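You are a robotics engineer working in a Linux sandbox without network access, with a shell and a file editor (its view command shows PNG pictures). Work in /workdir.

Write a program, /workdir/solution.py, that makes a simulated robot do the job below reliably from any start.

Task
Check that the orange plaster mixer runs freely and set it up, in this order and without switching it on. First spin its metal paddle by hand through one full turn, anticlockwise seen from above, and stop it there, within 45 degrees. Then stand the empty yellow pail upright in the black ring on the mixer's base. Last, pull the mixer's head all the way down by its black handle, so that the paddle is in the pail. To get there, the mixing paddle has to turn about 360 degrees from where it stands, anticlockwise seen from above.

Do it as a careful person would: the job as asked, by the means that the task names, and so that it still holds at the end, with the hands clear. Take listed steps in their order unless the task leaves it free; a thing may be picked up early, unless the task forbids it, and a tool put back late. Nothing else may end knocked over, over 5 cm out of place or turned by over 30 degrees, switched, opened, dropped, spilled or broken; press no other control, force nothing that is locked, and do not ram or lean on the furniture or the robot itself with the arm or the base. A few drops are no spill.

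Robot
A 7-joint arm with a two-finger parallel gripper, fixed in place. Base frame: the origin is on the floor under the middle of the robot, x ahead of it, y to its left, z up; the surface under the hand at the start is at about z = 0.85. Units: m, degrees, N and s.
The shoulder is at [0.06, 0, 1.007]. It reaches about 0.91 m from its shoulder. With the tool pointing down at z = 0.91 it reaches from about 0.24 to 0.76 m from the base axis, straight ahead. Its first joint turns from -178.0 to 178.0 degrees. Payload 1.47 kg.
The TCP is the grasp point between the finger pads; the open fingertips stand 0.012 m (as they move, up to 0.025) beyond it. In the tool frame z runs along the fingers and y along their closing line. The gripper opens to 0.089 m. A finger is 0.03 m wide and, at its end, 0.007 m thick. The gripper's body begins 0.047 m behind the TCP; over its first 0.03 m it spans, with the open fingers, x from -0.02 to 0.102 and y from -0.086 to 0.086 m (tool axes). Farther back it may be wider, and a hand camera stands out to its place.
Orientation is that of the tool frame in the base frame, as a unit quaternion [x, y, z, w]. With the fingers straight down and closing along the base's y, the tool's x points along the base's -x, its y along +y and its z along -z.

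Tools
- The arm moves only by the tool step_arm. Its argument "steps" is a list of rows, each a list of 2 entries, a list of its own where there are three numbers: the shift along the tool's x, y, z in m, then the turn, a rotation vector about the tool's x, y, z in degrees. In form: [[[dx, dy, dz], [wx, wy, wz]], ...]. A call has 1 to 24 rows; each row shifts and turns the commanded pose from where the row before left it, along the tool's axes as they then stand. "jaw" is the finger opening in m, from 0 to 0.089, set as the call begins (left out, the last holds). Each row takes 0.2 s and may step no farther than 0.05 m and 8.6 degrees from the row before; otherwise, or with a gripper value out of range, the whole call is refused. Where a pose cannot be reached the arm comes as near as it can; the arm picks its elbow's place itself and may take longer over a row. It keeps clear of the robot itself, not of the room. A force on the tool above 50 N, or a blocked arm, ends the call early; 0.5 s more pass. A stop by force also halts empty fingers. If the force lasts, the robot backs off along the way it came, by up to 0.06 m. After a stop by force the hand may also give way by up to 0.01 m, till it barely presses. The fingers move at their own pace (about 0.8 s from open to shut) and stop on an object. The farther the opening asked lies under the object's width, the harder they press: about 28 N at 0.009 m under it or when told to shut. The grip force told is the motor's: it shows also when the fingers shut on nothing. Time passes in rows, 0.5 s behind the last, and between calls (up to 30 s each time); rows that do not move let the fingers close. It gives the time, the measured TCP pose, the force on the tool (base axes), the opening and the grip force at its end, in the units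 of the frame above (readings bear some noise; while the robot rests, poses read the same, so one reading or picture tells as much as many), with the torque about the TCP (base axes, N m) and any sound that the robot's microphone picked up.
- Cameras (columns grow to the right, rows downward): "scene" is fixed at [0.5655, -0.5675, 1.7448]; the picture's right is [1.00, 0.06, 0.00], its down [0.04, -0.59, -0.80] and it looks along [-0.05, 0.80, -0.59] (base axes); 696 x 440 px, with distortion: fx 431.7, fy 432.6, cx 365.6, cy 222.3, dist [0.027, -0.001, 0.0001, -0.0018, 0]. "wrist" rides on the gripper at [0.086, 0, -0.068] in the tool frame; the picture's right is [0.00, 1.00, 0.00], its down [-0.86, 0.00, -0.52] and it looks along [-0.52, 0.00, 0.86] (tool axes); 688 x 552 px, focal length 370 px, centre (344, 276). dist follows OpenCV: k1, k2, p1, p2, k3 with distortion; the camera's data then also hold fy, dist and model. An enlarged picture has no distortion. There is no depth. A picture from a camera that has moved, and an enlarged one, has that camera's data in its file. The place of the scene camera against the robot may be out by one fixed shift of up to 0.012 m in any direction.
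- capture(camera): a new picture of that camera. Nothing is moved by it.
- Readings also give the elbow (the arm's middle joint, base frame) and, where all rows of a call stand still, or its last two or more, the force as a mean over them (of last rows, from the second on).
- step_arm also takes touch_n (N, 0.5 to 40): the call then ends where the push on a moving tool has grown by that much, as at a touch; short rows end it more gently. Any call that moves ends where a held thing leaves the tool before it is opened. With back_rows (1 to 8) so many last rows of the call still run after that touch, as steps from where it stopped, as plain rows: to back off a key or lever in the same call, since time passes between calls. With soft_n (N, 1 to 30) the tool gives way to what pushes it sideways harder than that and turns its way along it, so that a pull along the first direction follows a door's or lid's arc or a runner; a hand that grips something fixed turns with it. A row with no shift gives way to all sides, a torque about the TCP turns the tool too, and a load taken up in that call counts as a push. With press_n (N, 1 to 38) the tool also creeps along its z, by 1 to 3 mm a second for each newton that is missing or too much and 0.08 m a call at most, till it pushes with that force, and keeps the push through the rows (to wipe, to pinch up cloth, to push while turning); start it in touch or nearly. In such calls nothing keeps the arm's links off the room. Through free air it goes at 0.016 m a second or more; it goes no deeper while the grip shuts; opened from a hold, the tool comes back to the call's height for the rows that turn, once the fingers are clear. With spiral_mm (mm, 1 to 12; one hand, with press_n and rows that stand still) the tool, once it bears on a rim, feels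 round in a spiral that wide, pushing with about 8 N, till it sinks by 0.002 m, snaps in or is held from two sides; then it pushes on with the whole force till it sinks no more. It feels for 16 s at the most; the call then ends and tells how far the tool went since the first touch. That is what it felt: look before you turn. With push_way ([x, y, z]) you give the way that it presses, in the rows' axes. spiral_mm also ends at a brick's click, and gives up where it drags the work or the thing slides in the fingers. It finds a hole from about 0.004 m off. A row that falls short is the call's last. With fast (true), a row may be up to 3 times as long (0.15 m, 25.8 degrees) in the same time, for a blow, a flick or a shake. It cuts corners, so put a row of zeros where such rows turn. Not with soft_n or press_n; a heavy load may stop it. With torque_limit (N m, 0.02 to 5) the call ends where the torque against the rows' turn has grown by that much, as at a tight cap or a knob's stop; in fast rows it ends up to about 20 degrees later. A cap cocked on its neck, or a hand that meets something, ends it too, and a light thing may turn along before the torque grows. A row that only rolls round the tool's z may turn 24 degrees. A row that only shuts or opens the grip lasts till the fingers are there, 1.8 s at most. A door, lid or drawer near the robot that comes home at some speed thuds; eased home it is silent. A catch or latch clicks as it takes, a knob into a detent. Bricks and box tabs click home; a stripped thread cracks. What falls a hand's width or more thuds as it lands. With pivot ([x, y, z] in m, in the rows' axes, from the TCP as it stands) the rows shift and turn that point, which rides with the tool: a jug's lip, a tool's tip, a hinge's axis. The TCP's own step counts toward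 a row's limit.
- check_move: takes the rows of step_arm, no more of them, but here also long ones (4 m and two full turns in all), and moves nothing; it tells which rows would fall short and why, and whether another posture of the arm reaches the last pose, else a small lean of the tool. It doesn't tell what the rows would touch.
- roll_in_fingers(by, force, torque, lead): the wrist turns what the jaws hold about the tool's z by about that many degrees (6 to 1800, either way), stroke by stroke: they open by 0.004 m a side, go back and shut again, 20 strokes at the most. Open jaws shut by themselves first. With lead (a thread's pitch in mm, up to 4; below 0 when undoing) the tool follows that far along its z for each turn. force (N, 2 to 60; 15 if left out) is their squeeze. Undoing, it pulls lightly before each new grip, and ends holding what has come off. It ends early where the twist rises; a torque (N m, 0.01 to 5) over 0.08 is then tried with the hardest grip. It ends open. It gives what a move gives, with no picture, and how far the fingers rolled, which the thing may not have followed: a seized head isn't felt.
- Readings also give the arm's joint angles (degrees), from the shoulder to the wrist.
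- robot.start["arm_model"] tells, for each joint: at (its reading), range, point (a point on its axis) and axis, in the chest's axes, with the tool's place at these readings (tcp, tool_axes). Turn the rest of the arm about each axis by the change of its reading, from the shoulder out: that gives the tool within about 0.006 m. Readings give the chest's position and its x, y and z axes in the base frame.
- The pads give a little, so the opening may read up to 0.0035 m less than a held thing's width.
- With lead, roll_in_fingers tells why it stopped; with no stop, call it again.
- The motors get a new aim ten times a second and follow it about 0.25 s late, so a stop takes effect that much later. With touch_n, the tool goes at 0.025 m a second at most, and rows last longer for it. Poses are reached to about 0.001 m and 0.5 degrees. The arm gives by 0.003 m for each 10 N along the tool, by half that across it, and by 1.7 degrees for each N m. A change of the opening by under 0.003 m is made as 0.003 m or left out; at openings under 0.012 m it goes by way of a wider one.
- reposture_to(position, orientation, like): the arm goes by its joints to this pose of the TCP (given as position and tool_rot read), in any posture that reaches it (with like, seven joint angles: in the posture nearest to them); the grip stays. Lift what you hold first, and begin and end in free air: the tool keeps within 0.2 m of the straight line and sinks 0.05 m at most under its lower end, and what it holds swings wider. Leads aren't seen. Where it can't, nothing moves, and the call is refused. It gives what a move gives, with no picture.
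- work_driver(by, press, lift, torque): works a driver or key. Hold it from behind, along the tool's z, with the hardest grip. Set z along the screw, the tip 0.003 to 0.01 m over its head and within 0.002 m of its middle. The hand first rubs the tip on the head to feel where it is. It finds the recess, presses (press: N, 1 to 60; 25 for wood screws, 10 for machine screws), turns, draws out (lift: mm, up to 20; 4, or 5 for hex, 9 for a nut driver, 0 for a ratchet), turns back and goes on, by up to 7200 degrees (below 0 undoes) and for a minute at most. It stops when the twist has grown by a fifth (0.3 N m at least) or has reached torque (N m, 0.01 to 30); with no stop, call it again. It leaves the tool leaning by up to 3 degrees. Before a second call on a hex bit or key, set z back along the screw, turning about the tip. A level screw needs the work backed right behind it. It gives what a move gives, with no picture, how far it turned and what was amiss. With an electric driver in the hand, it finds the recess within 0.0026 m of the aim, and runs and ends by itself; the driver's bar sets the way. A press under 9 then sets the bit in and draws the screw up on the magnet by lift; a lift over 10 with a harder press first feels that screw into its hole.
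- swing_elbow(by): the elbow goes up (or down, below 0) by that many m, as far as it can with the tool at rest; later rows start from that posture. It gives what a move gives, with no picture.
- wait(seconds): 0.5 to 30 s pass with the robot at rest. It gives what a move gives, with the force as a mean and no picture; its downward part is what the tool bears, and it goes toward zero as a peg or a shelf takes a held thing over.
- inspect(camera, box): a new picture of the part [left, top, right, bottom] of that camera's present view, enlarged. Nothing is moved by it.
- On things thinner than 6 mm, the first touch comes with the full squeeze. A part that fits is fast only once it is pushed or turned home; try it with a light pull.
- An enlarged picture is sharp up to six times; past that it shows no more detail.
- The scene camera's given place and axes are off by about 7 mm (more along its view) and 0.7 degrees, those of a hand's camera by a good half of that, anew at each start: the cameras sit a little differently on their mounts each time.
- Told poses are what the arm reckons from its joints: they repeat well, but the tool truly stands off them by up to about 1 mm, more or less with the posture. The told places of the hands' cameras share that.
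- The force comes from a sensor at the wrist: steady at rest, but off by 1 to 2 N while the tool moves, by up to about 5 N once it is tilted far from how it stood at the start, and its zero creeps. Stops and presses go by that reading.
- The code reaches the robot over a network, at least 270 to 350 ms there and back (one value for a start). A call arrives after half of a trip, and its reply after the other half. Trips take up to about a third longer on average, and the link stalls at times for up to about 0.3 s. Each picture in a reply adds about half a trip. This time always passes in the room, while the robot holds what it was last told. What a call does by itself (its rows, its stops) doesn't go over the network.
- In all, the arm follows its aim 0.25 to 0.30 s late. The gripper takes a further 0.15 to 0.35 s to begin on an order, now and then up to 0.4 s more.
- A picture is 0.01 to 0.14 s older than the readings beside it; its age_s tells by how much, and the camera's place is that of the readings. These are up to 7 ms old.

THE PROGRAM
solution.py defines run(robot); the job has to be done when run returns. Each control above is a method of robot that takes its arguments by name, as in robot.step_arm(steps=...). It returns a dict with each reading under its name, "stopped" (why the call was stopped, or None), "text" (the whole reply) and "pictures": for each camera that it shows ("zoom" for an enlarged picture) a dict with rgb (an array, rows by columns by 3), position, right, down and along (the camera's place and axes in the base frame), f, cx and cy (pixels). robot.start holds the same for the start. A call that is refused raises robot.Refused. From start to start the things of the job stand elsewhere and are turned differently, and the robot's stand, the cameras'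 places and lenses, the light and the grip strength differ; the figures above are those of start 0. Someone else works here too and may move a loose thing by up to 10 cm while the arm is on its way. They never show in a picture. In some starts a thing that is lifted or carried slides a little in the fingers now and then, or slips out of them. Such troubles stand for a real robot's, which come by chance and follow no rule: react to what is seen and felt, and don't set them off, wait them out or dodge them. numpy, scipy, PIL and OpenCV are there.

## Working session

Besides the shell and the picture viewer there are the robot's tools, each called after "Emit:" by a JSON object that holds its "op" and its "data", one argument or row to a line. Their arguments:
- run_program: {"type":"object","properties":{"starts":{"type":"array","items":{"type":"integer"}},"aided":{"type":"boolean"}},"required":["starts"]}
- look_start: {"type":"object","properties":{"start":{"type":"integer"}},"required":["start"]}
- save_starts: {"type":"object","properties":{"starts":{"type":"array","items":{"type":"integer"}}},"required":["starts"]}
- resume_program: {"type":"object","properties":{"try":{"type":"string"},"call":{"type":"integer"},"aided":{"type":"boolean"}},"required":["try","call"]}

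Start 0 reads:
time_s: 0.0
position: [0.4294, 0.0617, 1.2291]
tool_rot: [0.0, 1.0, 0.0, 0.001]
force: [0.0, 0.0, 0.0]
ft_torque: [0.0, 0.0, 0.0]
opening: 0.0887
gripper_force: 0.1
joint angles: [103.8, -36.7, -53.0, 82.7, -32.5, 117.3, -139.2]
elbow: [0.1369, -0.1359, 1.2611]
chest position: [-0.0, 0.0001, 1.007]
chest axes: [[1.0, 0.0, 0.0], [0.0, 1.0, 0.0], [0.0, 0.0, 1.0]]
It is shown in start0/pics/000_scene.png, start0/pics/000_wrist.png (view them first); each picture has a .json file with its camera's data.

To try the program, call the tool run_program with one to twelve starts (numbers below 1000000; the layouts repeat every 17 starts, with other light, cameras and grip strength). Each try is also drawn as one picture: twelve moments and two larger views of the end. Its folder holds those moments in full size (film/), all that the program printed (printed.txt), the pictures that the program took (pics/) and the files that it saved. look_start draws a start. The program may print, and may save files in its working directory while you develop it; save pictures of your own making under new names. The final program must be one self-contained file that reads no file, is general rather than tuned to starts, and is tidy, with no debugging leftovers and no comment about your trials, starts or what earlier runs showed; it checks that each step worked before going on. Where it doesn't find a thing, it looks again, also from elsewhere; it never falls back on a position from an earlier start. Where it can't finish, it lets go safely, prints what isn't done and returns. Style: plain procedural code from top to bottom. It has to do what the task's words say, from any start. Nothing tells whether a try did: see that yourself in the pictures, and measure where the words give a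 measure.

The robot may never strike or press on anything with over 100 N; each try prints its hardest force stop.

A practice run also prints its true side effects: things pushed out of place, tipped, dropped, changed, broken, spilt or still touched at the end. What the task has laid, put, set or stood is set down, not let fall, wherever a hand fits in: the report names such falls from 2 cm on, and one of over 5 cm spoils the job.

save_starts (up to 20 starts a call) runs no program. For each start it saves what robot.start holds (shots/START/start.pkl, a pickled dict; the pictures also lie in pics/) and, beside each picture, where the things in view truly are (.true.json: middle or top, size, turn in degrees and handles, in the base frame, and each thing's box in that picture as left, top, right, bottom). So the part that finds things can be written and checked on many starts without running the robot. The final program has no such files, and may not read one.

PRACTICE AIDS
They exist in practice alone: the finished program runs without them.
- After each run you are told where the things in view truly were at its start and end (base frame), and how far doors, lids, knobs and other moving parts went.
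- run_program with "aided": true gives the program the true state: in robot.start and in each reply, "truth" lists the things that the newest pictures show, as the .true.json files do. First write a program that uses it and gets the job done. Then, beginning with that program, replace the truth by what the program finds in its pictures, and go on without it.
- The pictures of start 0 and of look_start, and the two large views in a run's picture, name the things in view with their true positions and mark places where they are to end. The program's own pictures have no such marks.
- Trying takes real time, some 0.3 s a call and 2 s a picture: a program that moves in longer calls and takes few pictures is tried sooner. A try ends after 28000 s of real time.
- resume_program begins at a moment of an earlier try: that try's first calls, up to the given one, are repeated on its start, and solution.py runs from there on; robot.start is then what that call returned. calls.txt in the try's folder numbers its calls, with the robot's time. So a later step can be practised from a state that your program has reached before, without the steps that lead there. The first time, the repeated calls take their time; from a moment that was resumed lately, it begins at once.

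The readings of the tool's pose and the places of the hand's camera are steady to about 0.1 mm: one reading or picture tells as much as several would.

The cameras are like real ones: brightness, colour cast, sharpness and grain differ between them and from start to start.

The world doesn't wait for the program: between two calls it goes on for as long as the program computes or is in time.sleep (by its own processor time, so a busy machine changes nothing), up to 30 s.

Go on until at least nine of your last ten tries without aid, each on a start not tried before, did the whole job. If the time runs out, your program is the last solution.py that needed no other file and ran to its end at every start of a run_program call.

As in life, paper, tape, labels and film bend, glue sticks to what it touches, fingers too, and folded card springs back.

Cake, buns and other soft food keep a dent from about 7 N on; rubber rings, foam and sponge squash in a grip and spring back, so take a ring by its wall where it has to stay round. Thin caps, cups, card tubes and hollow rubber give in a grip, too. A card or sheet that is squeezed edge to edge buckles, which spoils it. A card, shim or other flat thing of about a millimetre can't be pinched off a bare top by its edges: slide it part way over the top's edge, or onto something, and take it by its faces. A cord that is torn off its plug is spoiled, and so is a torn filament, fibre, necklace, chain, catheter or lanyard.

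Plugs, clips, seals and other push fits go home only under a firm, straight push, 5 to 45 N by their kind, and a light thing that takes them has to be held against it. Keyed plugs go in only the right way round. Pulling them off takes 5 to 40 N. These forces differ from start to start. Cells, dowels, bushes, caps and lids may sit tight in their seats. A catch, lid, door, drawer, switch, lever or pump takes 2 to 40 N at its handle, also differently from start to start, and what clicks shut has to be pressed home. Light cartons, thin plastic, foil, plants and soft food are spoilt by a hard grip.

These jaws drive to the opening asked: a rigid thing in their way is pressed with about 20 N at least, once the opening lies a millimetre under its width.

```bash
cd /workdir; ls -laR . | head -50; cat start0/pics/*.json; nproc; python3 -c "import cv2, scipy, numpy, sys; print(cv2.__version__, scipy.__version__, numpy.__version__, sys.version)"
```

```text
.:
total 16
drwxr-xr-x  4 agent agent 4096 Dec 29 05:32 .
drwxr-xr-x 22 root  root  4096 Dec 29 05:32 ..
drwxr-xr-x  2 agent agent 4096 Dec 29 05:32 pics
drwxr-xr-x  3 agent agent 4096 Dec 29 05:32 start0

./pics:
total 8
drwxr-xr-x 2 agent agent 4096 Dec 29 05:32 .
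drwxr-xr-x 4 agent agent 4096 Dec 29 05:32 ..

./start0:
total 12
drwxr-xr-x 3 agent agent 4096 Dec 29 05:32 .
drwxr-xr-x 4 agent agent 4096 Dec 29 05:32 ..
drwxr-xr-x 2 agent agent 4096 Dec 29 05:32 pics

./start0/pics:
total 892
drwxr-xr-x 2 agent agent   4096 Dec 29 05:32 .
drwxr-xr-x 3 agent agent   4096 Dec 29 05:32 ..
-rw-r--r-- 1 agent agent    272 Jan  1  1970 000_scene.json
-rw-r--r-- 1 agent agent 444461 Jan  1  1970 000_scene.png
-rw-r--r-- 1 agent agent    196 Jan  1  1970 000_wrist.json
-rw-r--r-- 1 agent agent 447074 Jan  1  1970 000_wrist.png
{"position": [0.5655, -0.5675, 1.7448], "right": [0.998, 0.063, 0.0], "down": [0.0374, -0.593, -0.8043], "along": [-0.0506, 0.8027, -0.5942], "f": 431.7, "cx": 365.6, "cy": 222.3, "fy": 432.6, "dist": [0.027, -0.001, 0.0001, -0.0018, 0], "model": "radial", "age_s": 0.031}{"position": [0.3428, 0.0621, 1.2963], "right": [0.0002, 1.0, -0.0007], "down": [0.8546, 0.0002, 0.5193], "along": [0.5193, -0.0007, -0.8546], "f": 370.0, "cx": 344.0, "cy": 276.0, "age_s": 0.051}2
4.12.0 1.16.1 2.3.5 3.13.15 (main, Aug  5 2026, 12:25:43) [GCC 15.3.0]
```

View /workdir/start0/pics/000_scene.png

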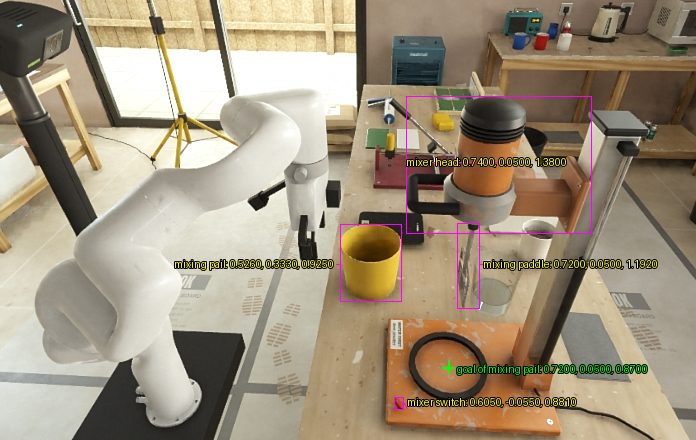

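View /workdir/start0/pics/000_wrist.png

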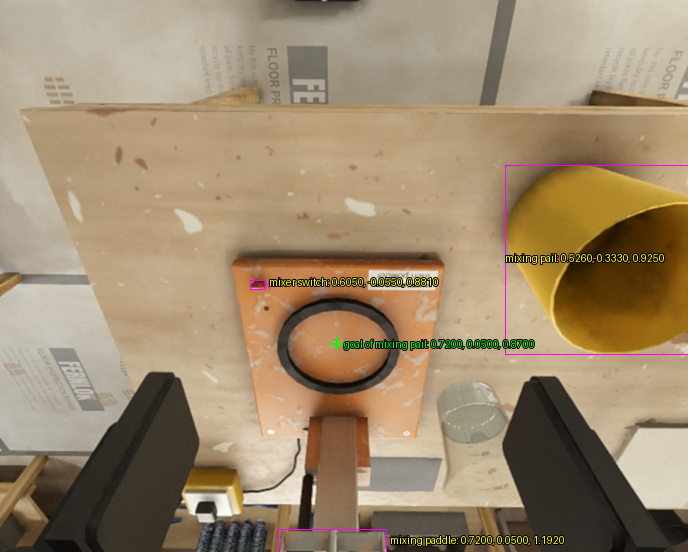

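Emit:
{"op": "save_starts", "data": {
  "starts": [0,1,2,3,4,5,6,7,8,9,10,11,12,13,14,15,16]
}}

```text
shots/0: start.pkl, pics/000_scene.true.json, pics/000_wrist.true.json
shots/1: start.pkl, pics/000_scene.true.json, pics/000_wrist.true.json
shots/2: start.pkl, pics/000_scene.true.json, pics/000_wrist.true.json
shots/3: start.pkl, pics/000_scene.true.json, pics/000_wrist.true.json
shots/4: start.pkl, pics/000_scene.true.json, pics/000_wrist.true.json
shots/5: start.pkl, pics/000_scene.true.json, pics/000_wrist.true.json
shots/6: start.pkl, pics/000_scene.true.json, pics/000_wrist.true.json
shots/7: start.pkl, pics/000_scene.true.json, pics/000_wrist.true.json
shots/8: start.pkl, pics/000_scene.true.json, pics/000_wrist.true.json
shots/9: start.pkl, pics/000_scene.true.json, pics/000_wrist.true.json
shots/10: start.pkl, pics/000_scene.true.json, pics/000_wrist.true.json
shots/11: start.pkl, pics/000_scene.true.json, pics/000_wrist.true.json
shots/12: start.pkl, pics/000_scene.true.json, pics/000_wrist.true.json
shots/13: start.pkl, pics/000_scene.true.json, pics/000_wrist.true.json
shots/14: start.pkl, pics/000_scene.true.json, pics/000_wrist.true.json
shots/15: start.pkl, pics/000_scene.true.json, pics/000_wrist.true.json
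shots/16: start.pkl, pics/000_scene.true.json, pics/000_wrist.true.json
```

```bash
cd /workdir; ls -R shots/0; cat shots/0/pics/*.true.json; python3 -c "
import pickle
d=pickle.load(open('shots/0/start.pkl','rb'))
for k,v in d.items():
    if k=='pictures':
        for c,p in v.items(): print(c,{a:(b if a!='rgb' else b.shape) for a,b in p.items()})
    else: print(k,':',v)
"
```

```text
shots/0:
pics
start.pkl

shots/0/pics:
000_scene.json
000_scene.png
000_scene.true.json
000_wrist.json
000_wrist.png
000_wrist.true.json
{"time_s": 0.0, "things": [{"name": "mixing paddle", "centre": [0.72, 0.05, 1.192], "moves": "turns", "axis": [0.0, 0.0, 1.0], "pivot": [0.72, 0.05, 1.19], "now": 0.0, "shut_open": [0.0, 360.0], "box": [457, 223, 479, 308]}, {"name": "mixing pail", "centre": [0.526, 0.333, 0.925], "size": [0.166, 0.158, 0.15], "yaw": -44.0, "tilt": 0, "foot_top_z": [0.85, 1.0], "box": [340, 224, 401, 301]}, {"name": "mixer base", "top": [0.72, 0.05, 0.87], "size": [0.148, 0.148], "yaw": -90.0}, {"name": "mixer head", "centre": [0.74, 0.05, 1.38], "handles": [[0.609, 0.05, 1.345]], "moves": "slides", "axis": [0.0, 0.0, 1.0], "now": 0.24, "shut_open": [0.0, 0.24], "box": [406, 96, 591, 233]}, {"name": "mixer switch", "centre": [0.605, -0.055, 0.881], "moves": "turns", "axis": [0.0, 1.0, 0.0], "pivot": [0.61, -0.055, 0.87], "now": -0.0, "shut_open": [0.0, 50.0], "box": [394, 397, 403, 409]}]}{"time_s": 0.0, "things": [{"name": "mixing paddle", "centre": [0.72, 0.05, 1.192], "moves": "turns", "axis": [0.0, 0.0, 1.0], "pivot": [0.72, 0.05, 1.19], "now": 0.0, "shut_open": [0.0, 360.0], "box": [278, 529, 386, 552]}, {"name": "mixing pail", "centre": [0.526, 0.333, 0.925], "size": [0.166, 0.158, 0.15], "yaw": -44.0, "tilt": 0, "foot_top_z": [0.85, 1.0], "box": [505, 165, 688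, 354]}, {"name": "mixer base", "top": [0.72, 0.05, 0.87], "size": [0.148, 0.148], "yaw": -90.0}, {"name": "mixer head", "centre": [0.74, 0.05, 1.38], "handles": [[0.609, 0.05, 1.345]], "moves": "slides", "axis": [0.0, 0.0, 1.0], "now": 0.24, "shut_open": [0.0, 0.24]}, {"name": "mixer switch", "centre": [0.605, -0.055, 0.881], "moves": "turns", "axis": [0.0, 1.0, 0.0], "pivot": [0.61, -0.055, 0.87], "now": -0.0, "shut_open": [0.0, 50.0], "box": [250, 280, 265, 289]}]}stopped : None
text : time_s: 0.0
position: [0.4294, 0.0617, 1.2291]
tool_rot: [0.0, 1.0, 0.0, 0.001]
force: [0.0, 0.0, 0.0]
ft_torque: [0.0, 0.0, 0.0]
opening: 0.0887
gripper_force: 0.1
joint angles: [103.8, -36.7, -53.0, 82.7, -32.5, 117.3, -139.2]
elbow: [0.1369, -0.1359, 1.2611]
chest position: [-0.0, 0.0001, 1.007]
chest axes: [[1.0, 0.0, 0.0], [0.0, 1.0, 0.0], [0.0, 0.0, 1.0]]
time_s : 0.0
position : [0.4294, 0.0617, 1.2291]
tool_rot : [0.0, 1.0, 0.0, 0.001]
force : [0.0, 0.0, 0.0]
ft_torque : [0.0, 0.0, 0.0]
opening : 0.0887
gripper_force : 0.1
joint angles : [103.8, -36.7, -53.0, 82.7, -32.5, 117.3, -139.2]
elbow : [0.1369, -0.1359, 1.2611]
chest position : [-0.0, 0.0001, 1.007]
chest axes : [[1.0, 0.0, 0.0], [0.0, 1.0, 0.0], [0.0, 0.0, 1.0]]
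scene {'position': array([ 0.5655, -0.5675,  1.7448]), 'right': array([0.998, 0.063, 0.   ]), 'down': array([ 0.0374, -0.593 , -0.8043]), 'along': array([-0.0506,  0.8027, -0.5942]), 'f': 431.7, 'cx': 365.6, 'cy': 222.3, 'fy': 432.6, 'dist': array([ 0.027 , -0.001 ,  0.0001, -0.0018,  0.    ]), 'model': 'radial', 'age_s': 0.031, 'rgb': (440, 696, 3)}
wrist {'position': array([0.3428, 0.0621, 1.2963]), 'right': array([ 2.e-04,  1.e+00, -7.e-04]), 'down': array([8.546e-01, 2.000e-04, 5.193e-01]), 'along': array([ 5.193e-01, -7.000e-04, -8.546e-01]), 'f': 370.0, 'cx': 344.0, 'cy': 276.0, 'age_s': 0.051, 'rgb': (552, 688, 3)}
arm_model : {'at': [103.82, -36.72, -52.99, 82.7, -32.54, 117.26, -139.23], 'range': [[-175.0, 175.0], [-116.0, 118.0], [-175.0, 175.0], [-3.0, 181.0], [-175.0, 175.0], [-95.0, 178.0], [-175.0, 175.0]], 'point': [[0.06, 0.0, 0.0], [0.06, 0.0, 0.0], [0.1019, -0.1701, 0.2349], [0.1365, -0.1355, 0.2538], [0.3715, 0.0121, 0.469], [0.3715, 0.0121, 0.469], [0.4292, 0.0617, 0.3721]], 'axis': [[0.0, 0.0, 1.0], [-0.971, -0.2389, 0.0], [0.1428, -0.5806, 0.8016], [-0.7374, 0.4777, 0.4775], [0.673, 0.5802, 0.4589], [-0.6527, 0.7576, -0.0006], [0.0011, 0.0001, -1.0]], 'slides': [False, False, False, False, False, False, False], 'tcp': [0.4293, 0.0617, 0.2223], 'tool_axes': [[-1.0, 0.0004, -0.0011], [0.0004, 1.0, 0.0001], [0.0011, 0.0001, -1.0]]}
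```

```bash
cd /workdir; python3 -c "
import pickle, json, numpy as np
from PIL import Image
for s in range(17):
    d=pickle.load(open(f'shots/{s}/start.pkl','rb'))
    t={x['name']:x for x in json.load(open(f'shots/{s}/pics/000_scene.true.json'))['things']}
    print(s,d['position'],d['tool_rot'],d['chest position'],d['joint angles'],d['pictures']['scene']['position'],d['pictures']['scene']['f'],d['pictures']['wrist']['f'])
    for k,v in t.items(): print('    ',{a:b for a,b in v.items() if a not in ('box','moves','axis')})
for cam in ['scene','wrist']:
  for part in range(3):
    ims=[pickle.load(open(f'shots/{s}/start.pkl','rb'))['pictures'][cam]['rgb'] for s in range(part*6,min(17,part*6+6))]
    while len(ims)<6: ims.append(np.zeros_like(ims[0]))
    Image.fromarray(np.vstack([np.hstack(ims[:3]),np.hstack(ims[3:])])).save(f'pics/m_{cam}{part}.png')
"
```

```text
0 [0.4294, 0.0617, 1.2291] [0.0, 1.0, 0.0, 0.001] [-0.0, 0.0001, 1.007] [103.8, -36.7, -53.0, 82.7, -32.5, 117.3, -139.2] [ 0.5655 -0.5675  1.7448] 431.7 370.0
     {'name': 'mixing paddle', 'centre': [0.72, 0.05, 1.192], 'pivot': [0.72, 0.05, 1.19], 'now': 0.0, 'shut_open': [0.0, 360.0]}
     {'name': 'mixing pail', 'centre': [0.526, 0.333, 0.925], 'size': [0.166, 0.158, 0.15], 'yaw': -44.0, 'tilt': 0, 'foot_top_z': [0.85, 1.0]}
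     {'name': 'mixer base', 'top': [0.72, 0.05, 0.87], 'size': [0.148, 0.148], 'yaw': -90.0}
     {'name': 'mixer head', 'centre': [0.74, 0.05, 1.38], 'handles': [[0.609, 0.05, 1.345]], 'now': 0.24, 'shut_open': [0.0, 0.24]}
     {'name': 'mixer switch', 'centre': [0.605, -0.055, 0.881], 'pivot': [0.61, -0.055, 0.87], 'now': -0.0, 'shut_open': [0.0, 50.0]}
1 [0.4285, 0.0634, 1.2293] [0.0, 1.0, 0.0, 0.0] [0.0, 0.0001, 1.0071] [103.9, -36.6, -53.0, 82.7, -32.4, 117.3, -139.0] [-0.0493  1.0282  1.9773] 606.5 370.0
     {'name': 'mixing paddle', 'centre': [0.67, 0.05, 1.192], 'pivot': [0.67, 0.05, 1.19], 'now': 0.0, 'shut_open': [0.0, 360.0]}
     {'name': 'mixing pail', 'centre': [0.599, 0.326, 0.925], 'size': [0.166, 0.158, 0.15], 'yaw': -98.0, 'tilt': 0, 'foot_top_z': [0.85, 1.0]}
     {'name': 'mixer base', 'top': [0.67, 0.05, 0.87], 'size': [0.148, 0.148], 'yaw': -90.0}
     {'name': 'mixer head', 'centre': [0.69, 0.05, 1.38], 'handles': [[0.559, 0.05, 1.345]], 'now': 0.24, 'shut_open': [0.0, 0.24]}
     {'name': 'mixer switch', 'centre': [0.555, -0.055, 0.881], 'pivot': [0.56, -0.055, 0.87], 'now': -0.0, 'shut_open': [0.0, 50.0]}
2 [0.3087, 0.0972, 1.2295] [0.0, 1.0, 0.0, 0.0] [0.0001, 0.0002, 1.0069] [66.0, -35.7, -22.8, 99.9, -14.2, 113.0, -138.4] [0.8721 0.2348 1.8699] 432.9 370.0
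     {'name': 'mixing paddle', 'centre': [0.438, 0.438, 1.192], 'pivot': [0.438, 0.438, 1.19], 'now': 0.0, 'shut_open': [0.0, 360.0]}
     {'name': 'mixing pail', 'centre': [0.116, 0.445, 0.925], 'size': [0.166, 0.158, 0.15], 'yaw': 106.0, 'tilt': 0, 'foot_top_z': [0.85, 1.0]}
     {'name': 'mixer base', 'top': [0.438, 0.438, 0.87], 'size': [0.148, 0.148], 'yaw': -45.0}
     {'name': 'mixer head', 'centre': [0.452, 0.452, 1.38], 'handles': [[0.36, 0.36, 1.345]], 'now': 0.24, 'shut_open': [0.0, 0.24]}
     {'name': 'mixer switch', 'centre': [0.431, 0.283, 0.881], 'pivot': [0.435, 0.286, 0.87], 'now': -0.0, 'shut_open': [0.0, 50.0]}
3 [0.327, -0.0111, 1.2295] [0.001, 1.0, 0.002, 0.0] [-0.0, 0.0, 1.0073] [51.7, -38.2, -26.5, 99.4, -17.5, 114.6, -157.1] [-0.4676  0.6148  1.7013] 368.8 370.0
     {'name': 'mixing paddle', 'centre': [0.403, 0.474, 1.192], 'pivot': [0.403, 0.474, 1.19], 'now': 0.0, 'shut_open': [0.0, 360.0]}
     {'name': 'mixing pail', 'centre': [0.084, 0.466, 0.925], 'size': [0.166, 0.158, 0.15], 'yaw': -17.0, 'tilt': 0, 'foot_top_z': [0.85, 1.0]}
     {'name': 'mixer base', 'top': [0.403, 0.474, 0.87], 'size': [0.148, 0.148], 'yaw': -45.0}
     {'name': 'mixer head', 'centre': [0.417, 0.488, 1.38], 'handles': [[0.325, 0.395, 1.345]], 'now': 0.24, 'shut_open': [0.0, 0.24]}
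4 [0.3273, -0.0078, 1.2294] [0.0, 1.0, 0.001, 0.0] [-0.0, -0.0, 1.007] [52.3, -38.1, -26.5, 99.5, -17.5, 114.5, -156.5] [ 0.6559 -0.1559  1.8027] 461.7 370.0
     {'name': 'mixing paddle', 'centre': [0.403, 0.474, 1.192], 'pivot': [0.403, 0.474, 1.19], 'now': 0.0, 'shut_open': [0.0, 360.0]}
     {'name': 'mixing pail', 'centre': [0.098, 0.538, 0.925], 'size': [0.166, 0.158, 0.15], 'yaw': -103.0, 'tilt': 0, 'foot_top_z': [0.85, 1.0]}
     {'name': 'mixer base', 'top': [0.403, 0.474, 0.87], 'size': [0.148, 0.148], 'yaw': -45.0}
     {'name': 'mixer head', 'centre': [0.417, 0.488, 1.38], 'handles': [[0.325, 0.395, 1.345]], 'now': 0.24, 'shut_open': [0.0, 0.24]}
5 [0.4296, 0.0583, 1.2293] [0.0, 1.0, 0.0, 0.0] [0.0, 0.0001, 1.0069] [103.6, -37.0, -53.0, 82.6, -32.7, 117.5, -139.5] [0.9532 0.7705 1.8324] 463.1 370.0
     {'name': 'mixing paddle', 'centre': [0.72, 0.05, 1.192], 'pivot': [0.72, 0.05, 1.19], 'now': 0.0, 'shut_open': [0.0, 360.0]}
     {'name': 'mixing pail', 'centre': [0.651, 0.322, 0.925], 'size': [0.166, 0.158, 0.15], 'yaw': -71.0, 'tilt': 0, 'foot_top_z': [0.85, 1.0]}
     {'name': 'mixer base', 'top': [0.72, 0.05, 0.87], 'size': [0.148, 0.148], 'yaw': -90.0}
     {'name': 'mixer head', 'centre': [0.74, 0.05, 1.38], 'handles': [[0.609, 0.05, 1.345]], 'now': 0.24, 'shut_open': [0.0, 0.24]}
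     {'name': 'mixer switch', 'centre': [0.605, -0.055, 0.881], 'pivot': [0.61, -0.055, 0.87], 'now': -0.0, 'shut_open': [0.0, 50.0]}
6 [0.4217, 0.0948, 1.2293] [0.001, 1.0, -0.001, 0.001] [-0.0002, -0.0002, 1.0069] [82.7, -21.5, -47.9, 84.6, -16.9, 109.4, -148.9] [1.5868 0.5841 1.838 ] 606.5 370.0
     {'name': 'mixing paddle', 'centre': [0.67, 0.1, 1.192], 'pivot': [0.67, 0.1, 1.19], 'now': 0.0, 'shut_open': [0.0, 360.0]}
     {'name': 'mixing pail', 'centre': [0.587, 0.4, 0.925], 'size': [0.166, 0.158, 0.15], 'yaw': -84.0, 'tilt': 0, 'foot_top_z': [0.85, 1.0]}
     {'name': 'mixer base', 'top': [0.67, 0.1, 0.87], 'size': [0.148, 0.148], 'yaw': -90.0}
     {'name': 'mixer head', 'centre': [0.69, 0.1, 1.38], 'handles': [[0.559, 0.1, 1.345]], 'now': 0.24, 'shut_open': [0.0, 0.24]}
     {'name': 'mixer switch', 'centre': [0.555, -0.005, 0.881], 'pivot': [0.56, -0.005, 0.87], 'now': -0.0, 'shut_open': [0.0, 50.0]}
7 [0.4281, 0.0684, 1.2292] [0.002, 1.0, -0.002, 0.0] [-0.0001, -0.0, 1.0069] [104.3, -36.1, -53.1, 82.7, -32.1, 117.1, -138.5] [ 0.7592 -0.8586  1.8769] 578.5 370.0
     {'name': 'mixing paddle', 'centre': [0.62, 0.05, 1.192], 'pivot': [0.62, 0.05, 1.19], 'now': 0.0, 'shut_open': [0.0, 360.0]}
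     {'name': 'mixing pail', 'centre': [0.454, 0.304, 0.925], 'size': [0.166, 0.158, 0.15], 'yaw': -88.0, 'tilt': 0, 'foot_top_z': [0.85, 1.0]}
     {'name': 'mixer base', 'top': [0.62, 0.05, 0.87], 'size': [0.148, 0.148], 'yaw': -90.0}
     {'name': 'mixer head', 'centre': [0.64, 0.05, 1.38], 'handles': [[0.509, 0.05, 1.345]], 'now': 0.24, 'shut_open': [0.0, 0.24]}
     {'name': 'mixer switch', 'centre': [0.505, -0.055, 0.881], 'pivot': [0.51, -0.055, 0.87], 'now': -0.0, 'shut_open': [0.0, 50.0]}
8 [0.4197, 0.1022, 1.2295] [-0.001, 1.0, -0.001, 0.001] [-0.0001, 0.0002, 1.007] [82.8, -21.1, -47.4, 84.6, -16.5, 109.2, -148.2] [-0.0391  0.7893  1.752 ] 442.3 370.0
     {'name': 'mixing paddle', 'centre': [0.62, 0.1, 1.192], 'pivot': [0.62, 0.1, 1.19], 'now': 0.0, 'shut_open': [0.0, 360.0]}
     {'name': 'mixing pail', 'centre': [0.55, 0.401, 0.925], 'size': [0.166, 0.158, 0.15], 'yaw': 176.0, 'tilt': 0, 'foot_top_z': [0.85, 1.0]}
     {'name': 'mixer base', 'top': [0.62, 0.1, 0.87], 'size': [0.148, 0.148], 'yaw': -90.0}
     {'name': 'mixer head', 'centre': [0.64, 0.1, 1.38], 'handles': [[0.509, 0.1, 1.345]], 'now': 0.24, 'shut_open': [0.0, 0.24]}
     {'name': 'mixer switch', 'centre': [0.505, -0.005, 0.881], 'pivot': [0.51, -0.005, 0.87], 'now': -0.0, 'shut_open': [0.0, 50.0]}
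9 [0.4229, 0.0909, 1.2293] [0.001, 1.0, 0.0, 0.0] [-0.0, 0.0, 1.0071] [105.7, -34.8, -53.2, 83.0, -30.5, 116.0, -136.4] [ 0.6265 -0.4949  1.7458] 416.3 370.0
     {'name': 'mixing paddle', 'centre': [0.72, 0.1, 1.192], 'pivot': [0.72, 0.1, 1.19], 'now': 0.0, 'shut_open': [0.0, 360.0]}
     {'name': 'mixing pail', 'centre': [0.577, 0.415, 0.925], 'size': [0.166, 0.158, 0.15], 'yaw': 105.0, 'tilt': 0, 'foot_top_z': [0.85, 1.0]}
     {'name': 'mixer base', 'top': [0.72, 0.1, 0.87], 'size': [0.148, 0.148], 'yaw': -90.0}
     {'name': 'mixer head', 'centre': [0.74, 0.1, 1.38], 'handles': [[0.609, 0.1, 1.345]], 'now': 0.24, 'shut_open': [0.0, 0.24]}
     {'name': 'mixer switch', 'centre': [0.605, -0.005, 0.881], 'pivot': [0.61, -0.005, 0.87], 'now': -0.0, 'shut_open': [0.0, 50.0]}
10 [0.3256, 0.0239, 1.2292] [0.0, 1.0, 0.0, -0.001] [-0.0, -0.0, 1.0069] [78.1, -45.0, -31.5, 98.3, -25.0, 119.6, -138.4] [0.6637 0.7552 1.9016] 464.7 370.0
     {'name': 'mixing paddle', 'centre': [0.67, 0.0, 1.192], 'pivot': [0.67, 0.0, 1.19], 'now': 0.0, 'shut_open': [0.0, 360.0]}
     {'name': 'mixing pail', 'centre': [0.526, 0.267, 0.925], 'size': [0.166, 0.158, 0.15], 'yaw': -24.0, 'tilt': 0, 'foot_top_z': [0.85, 1.0]}
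     {'name': 'mixer base', 'top': [0.67, 0.0, 0.87], 'size': [0.148, 0.148], 'yaw': -90.0}
     {'name': 'mixer head', 'centre': [0.69, 0.0, 1.38], 'handles': [[0.559, 0.0, 1.345]], 'now': 0.24, 'shut_open': [0.0, 0.24]}
     {'name': 'mixer switch', 'centre': [0.555, -0.105, 0.881], 'pivot': [0.56, -0.105, 0.87], 'now': -0.0, 'shut_open': [0.0, 50.0]}
11 [0.326, 0.0239, 1.2296] [0.0, 1.0, 0.0, 0.0] [-0.0001, -0.0001, 1.007] [78.1, -44.9, -31.4, 98.3, -25.1, 119.6, -138.3] [0.6886 0.8267 1.7894] 455.7 370.0
     {'name': 'mixing paddle', 'centre': [0.62, 0.0, 1.192], 'pivot': [0.62, 0.0, 1.19], 'now': 0.0, 'shut_open': [0.0, 360.0]}
     {'name': 'mixing pail', 'centre': [0.502, 0.25, 0.925], 'size': [0.166, 0.158, 0.15], 'yaw': -122.0, 'tilt': 0, 'foot_top_z': [0.85, 1.0]}
     {'name': 'mixer base', 'top': [0.62, 0.0, 0.87], 'size': [0.148, 0.148], 'yaw': -90.0}
     {'name': 'mixer head', 'centre': [0.64, 0.0, 1.38], 'handles': [[0.509, 0.0, 1.345]], 'now': 0.24, 'shut_open': [0.0, 0.24]}
     {'name': 'mixer switch', 'centre': [0.505, -0.105, 0.881], 'pivot': [0.51, -0.105, 0.87], 'now': -0.0, 'shut_open': [0.0, 50.0]}
12 [0.4207, 0.0977, 1.2295] [0.0, 1.0, 0.0, 0.0] [0.0001, 0.0001, 1.0068] [82.7, -21.4, -47.8, 84.6, -16.6, 109.3, -148.7] [1.1829 0.6966 1.7264] 472.1 370.0
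     {'name': 'mixing paddle', 'centre': [0.67, 0.1, 1.192], 'pivot': [0.67, 0.1, 1.19], 'now': 0.0, 'shut_open': [0.0, 360.0]}
     {'name': 'mixing pail', 'centre': [0.587, 0.423, 0.925], 'size': [0.166, 0.158, 0.15], 'yaw': 71.0, 'tilt': 0, 'foot_top_z': [0.85, 1.0]}
     {'name': 'mixer base', 'top': [0.67, 0.1, 0.87], 'size': [0.148, 0.148], 'yaw': -90.0}
     {'name': 'mixer head', 'centre': [0.69, 0.1, 1.38], 'handles': [[0.559, 0.1, 1.345]], 'now': 0.24, 'shut_open': [0.0, 0.24]}
     {'name': 'mixer switch', 'centre': [0.555, -0.005, 0.881], 'pivot': [0.56, -0.005, 0.87], 'now': -0.0, 'shut_open': [0.0, 50.0]}
13 [0.429, 0.0586, 1.2291] [0.0, 1.0, -0.001, -0.001] [0.0001, -0.0001, 1.007] [103.6, -36.9, -52.9, 82.7, -32.7, 117.5, -139.5] [-0.065   0.7239  1.7629] 422.2 370.0
     {'name': 'mixing paddle', 'centre': [0.67, 0.05, 1.192], 'pivot': [0.67, 0.05, 1.19], 'now': 0.0, 'shut_open': [0.0, 360.0]}
     {'name': 'mixing pail', 'centre': [0.433, 0.261, 0.925], 'size': [0.166, 0.158, 0.15], 'yaw': -137.0, 'tilt': 0, 'foot_top_z': [0.85, 1.0]}
     {'name': 'mixer base', 'top': [0.67, 0.05, 0.87], 'size': [0.148, 0.148], 'yaw': -90.0}
     {'name': 'mixer head', 'centre': [0.69, 0.05, 1.38], 'handles': [[0.559, 0.05, 1.345]], 'now': 0.24, 'shut_open': [0.0, 0.24]}
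     {'name': 'mixer switch', 'centre': [0.555, -0.055, 0.881], 'pivot': [0.56, -0.055, 0.87], 'now': -0.0, 'shut_open': [0.0, 50.0]}
14 [0.4267, 0.0725, 1.2291] [0.0, 1.0, 0.003, -0.002] [0.0001, 0.0001, 1.007] [104.6, -36.2, -53.1, 82.8, -31.6, 116.9, -138.1] [0.1273 0.7068 1.9344] 425.2 370.0
     {'name': 'mixing paddle', 'centre': [0.62, 0.05, 1.192], 'pivot': [0.62, 0.05, 1.19], 'now': 0.0, 'shut_open': [0.0, 360.0]}
     {'name': 'mixing pail', 'centre': [0.453, 0.336, 0.925], 'size': [0.166, 0.158, 0.15], 'yaw': 80.0, 'tilt': 0, 'foot_top_z': [0.85, 1.0]}
     {'name': 'mixer base', 'top': [0.62, 0.05, 0.87], 'size': [0.148, 0.148], 'yaw': -90.0}
     {'name': 'mixer head', 'centre': [0.64, 0.05, 1.38], 'handles': [[0.509, 0.05, 1.345]], 'now': 0.24, 'shut_open': [0.0, 0.24]}
     {'name': 'mixer switch', 'centre': [0.505, -0.055, 0.881], 'pivot': [0.51, -0.055, 0.87], 'now': -0.0, 'shut_open': [0.0, 50.0]}
15 [0.3272, -0.0107, 1.2295] [0.0, 1.0, 0.001, 0.0] [-0.0001, 0.0002, 1.0072] [51.7, -38.2, -26.5, 99.5, -17.5, 114.5, -157.2] [-0.2124  0.6472  1.9766] 387.3 370.0
     {'name': 'mixing paddle', 'centre': [0.474, 0.544, 1.192], 'pivot': [0.474, 0.544, 1.19], 'now': 0.0, 'shut_open': [0.0, 360.0]}
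     {'name': 'mixing pail', 'centre': [0.127, 0.647, 0.925], 'size': [0.166, 0.158, 0.15], 'yaw': 73.0, 'tilt': 0, 'foot_top_z': [0.85, 1.0]}
     {'name': 'mixer base', 'top': [0.474, 0.544, 0.87], 'size': [0.148, 0.148], 'yaw': -45.0}
     {'name': 'mixer head', 'centre': [0.488, 0.558, 1.38], 'handles': [[0.395, 0.466, 1.345]], 'now': 0.24, 'shut_open': [0.0, 0.24]}
16 [0.4281, 0.0659, 1.2292] [0.0, 1.0, 0.0, 0.0] [0.0002, -0.0, 1.0069] [104.1, -36.4, -53.0, 82.8, -32.2, 117.1, -138.8] [0.7259 0.7503 1.9494] 499.9 370.0
     {'name': 'mixing paddle', 'centre': [0.67, 0.05, 1.192], 'pivot': [0.67, 0.05, 1.19], 'now': 0.0, 'shut_open': [0.0, 360.0]}
     {'name': 'mixing pail', 'centre': [0.453, 0.322, 0.925], 'size': [0.166, 0.158, 0.15], 'yaw': -62.0, 'tilt': 0, 'foot_top_z': [0.85, 1.0]}
     {'name': 'mixer base', 'top': [0.67, 0.05, 0.87], 'size': [0.148, 0.148], 'yaw': -90.0}
     {'name': 'mixer head', 'centre': [0.69, 0.05, 1.38], 'handles': [[0.559, 0.05, 1.345]], 'now': 0.24, 'shut_open': [0.0, 0.24]}
     {'name': 'mixer switch', 'centre': [0.555, -0.055, 0.881], 'pivot': [0.56, -0.055, 0.87], 'now': -0.0, 'shut_open': [0.0, 50.0]}
```

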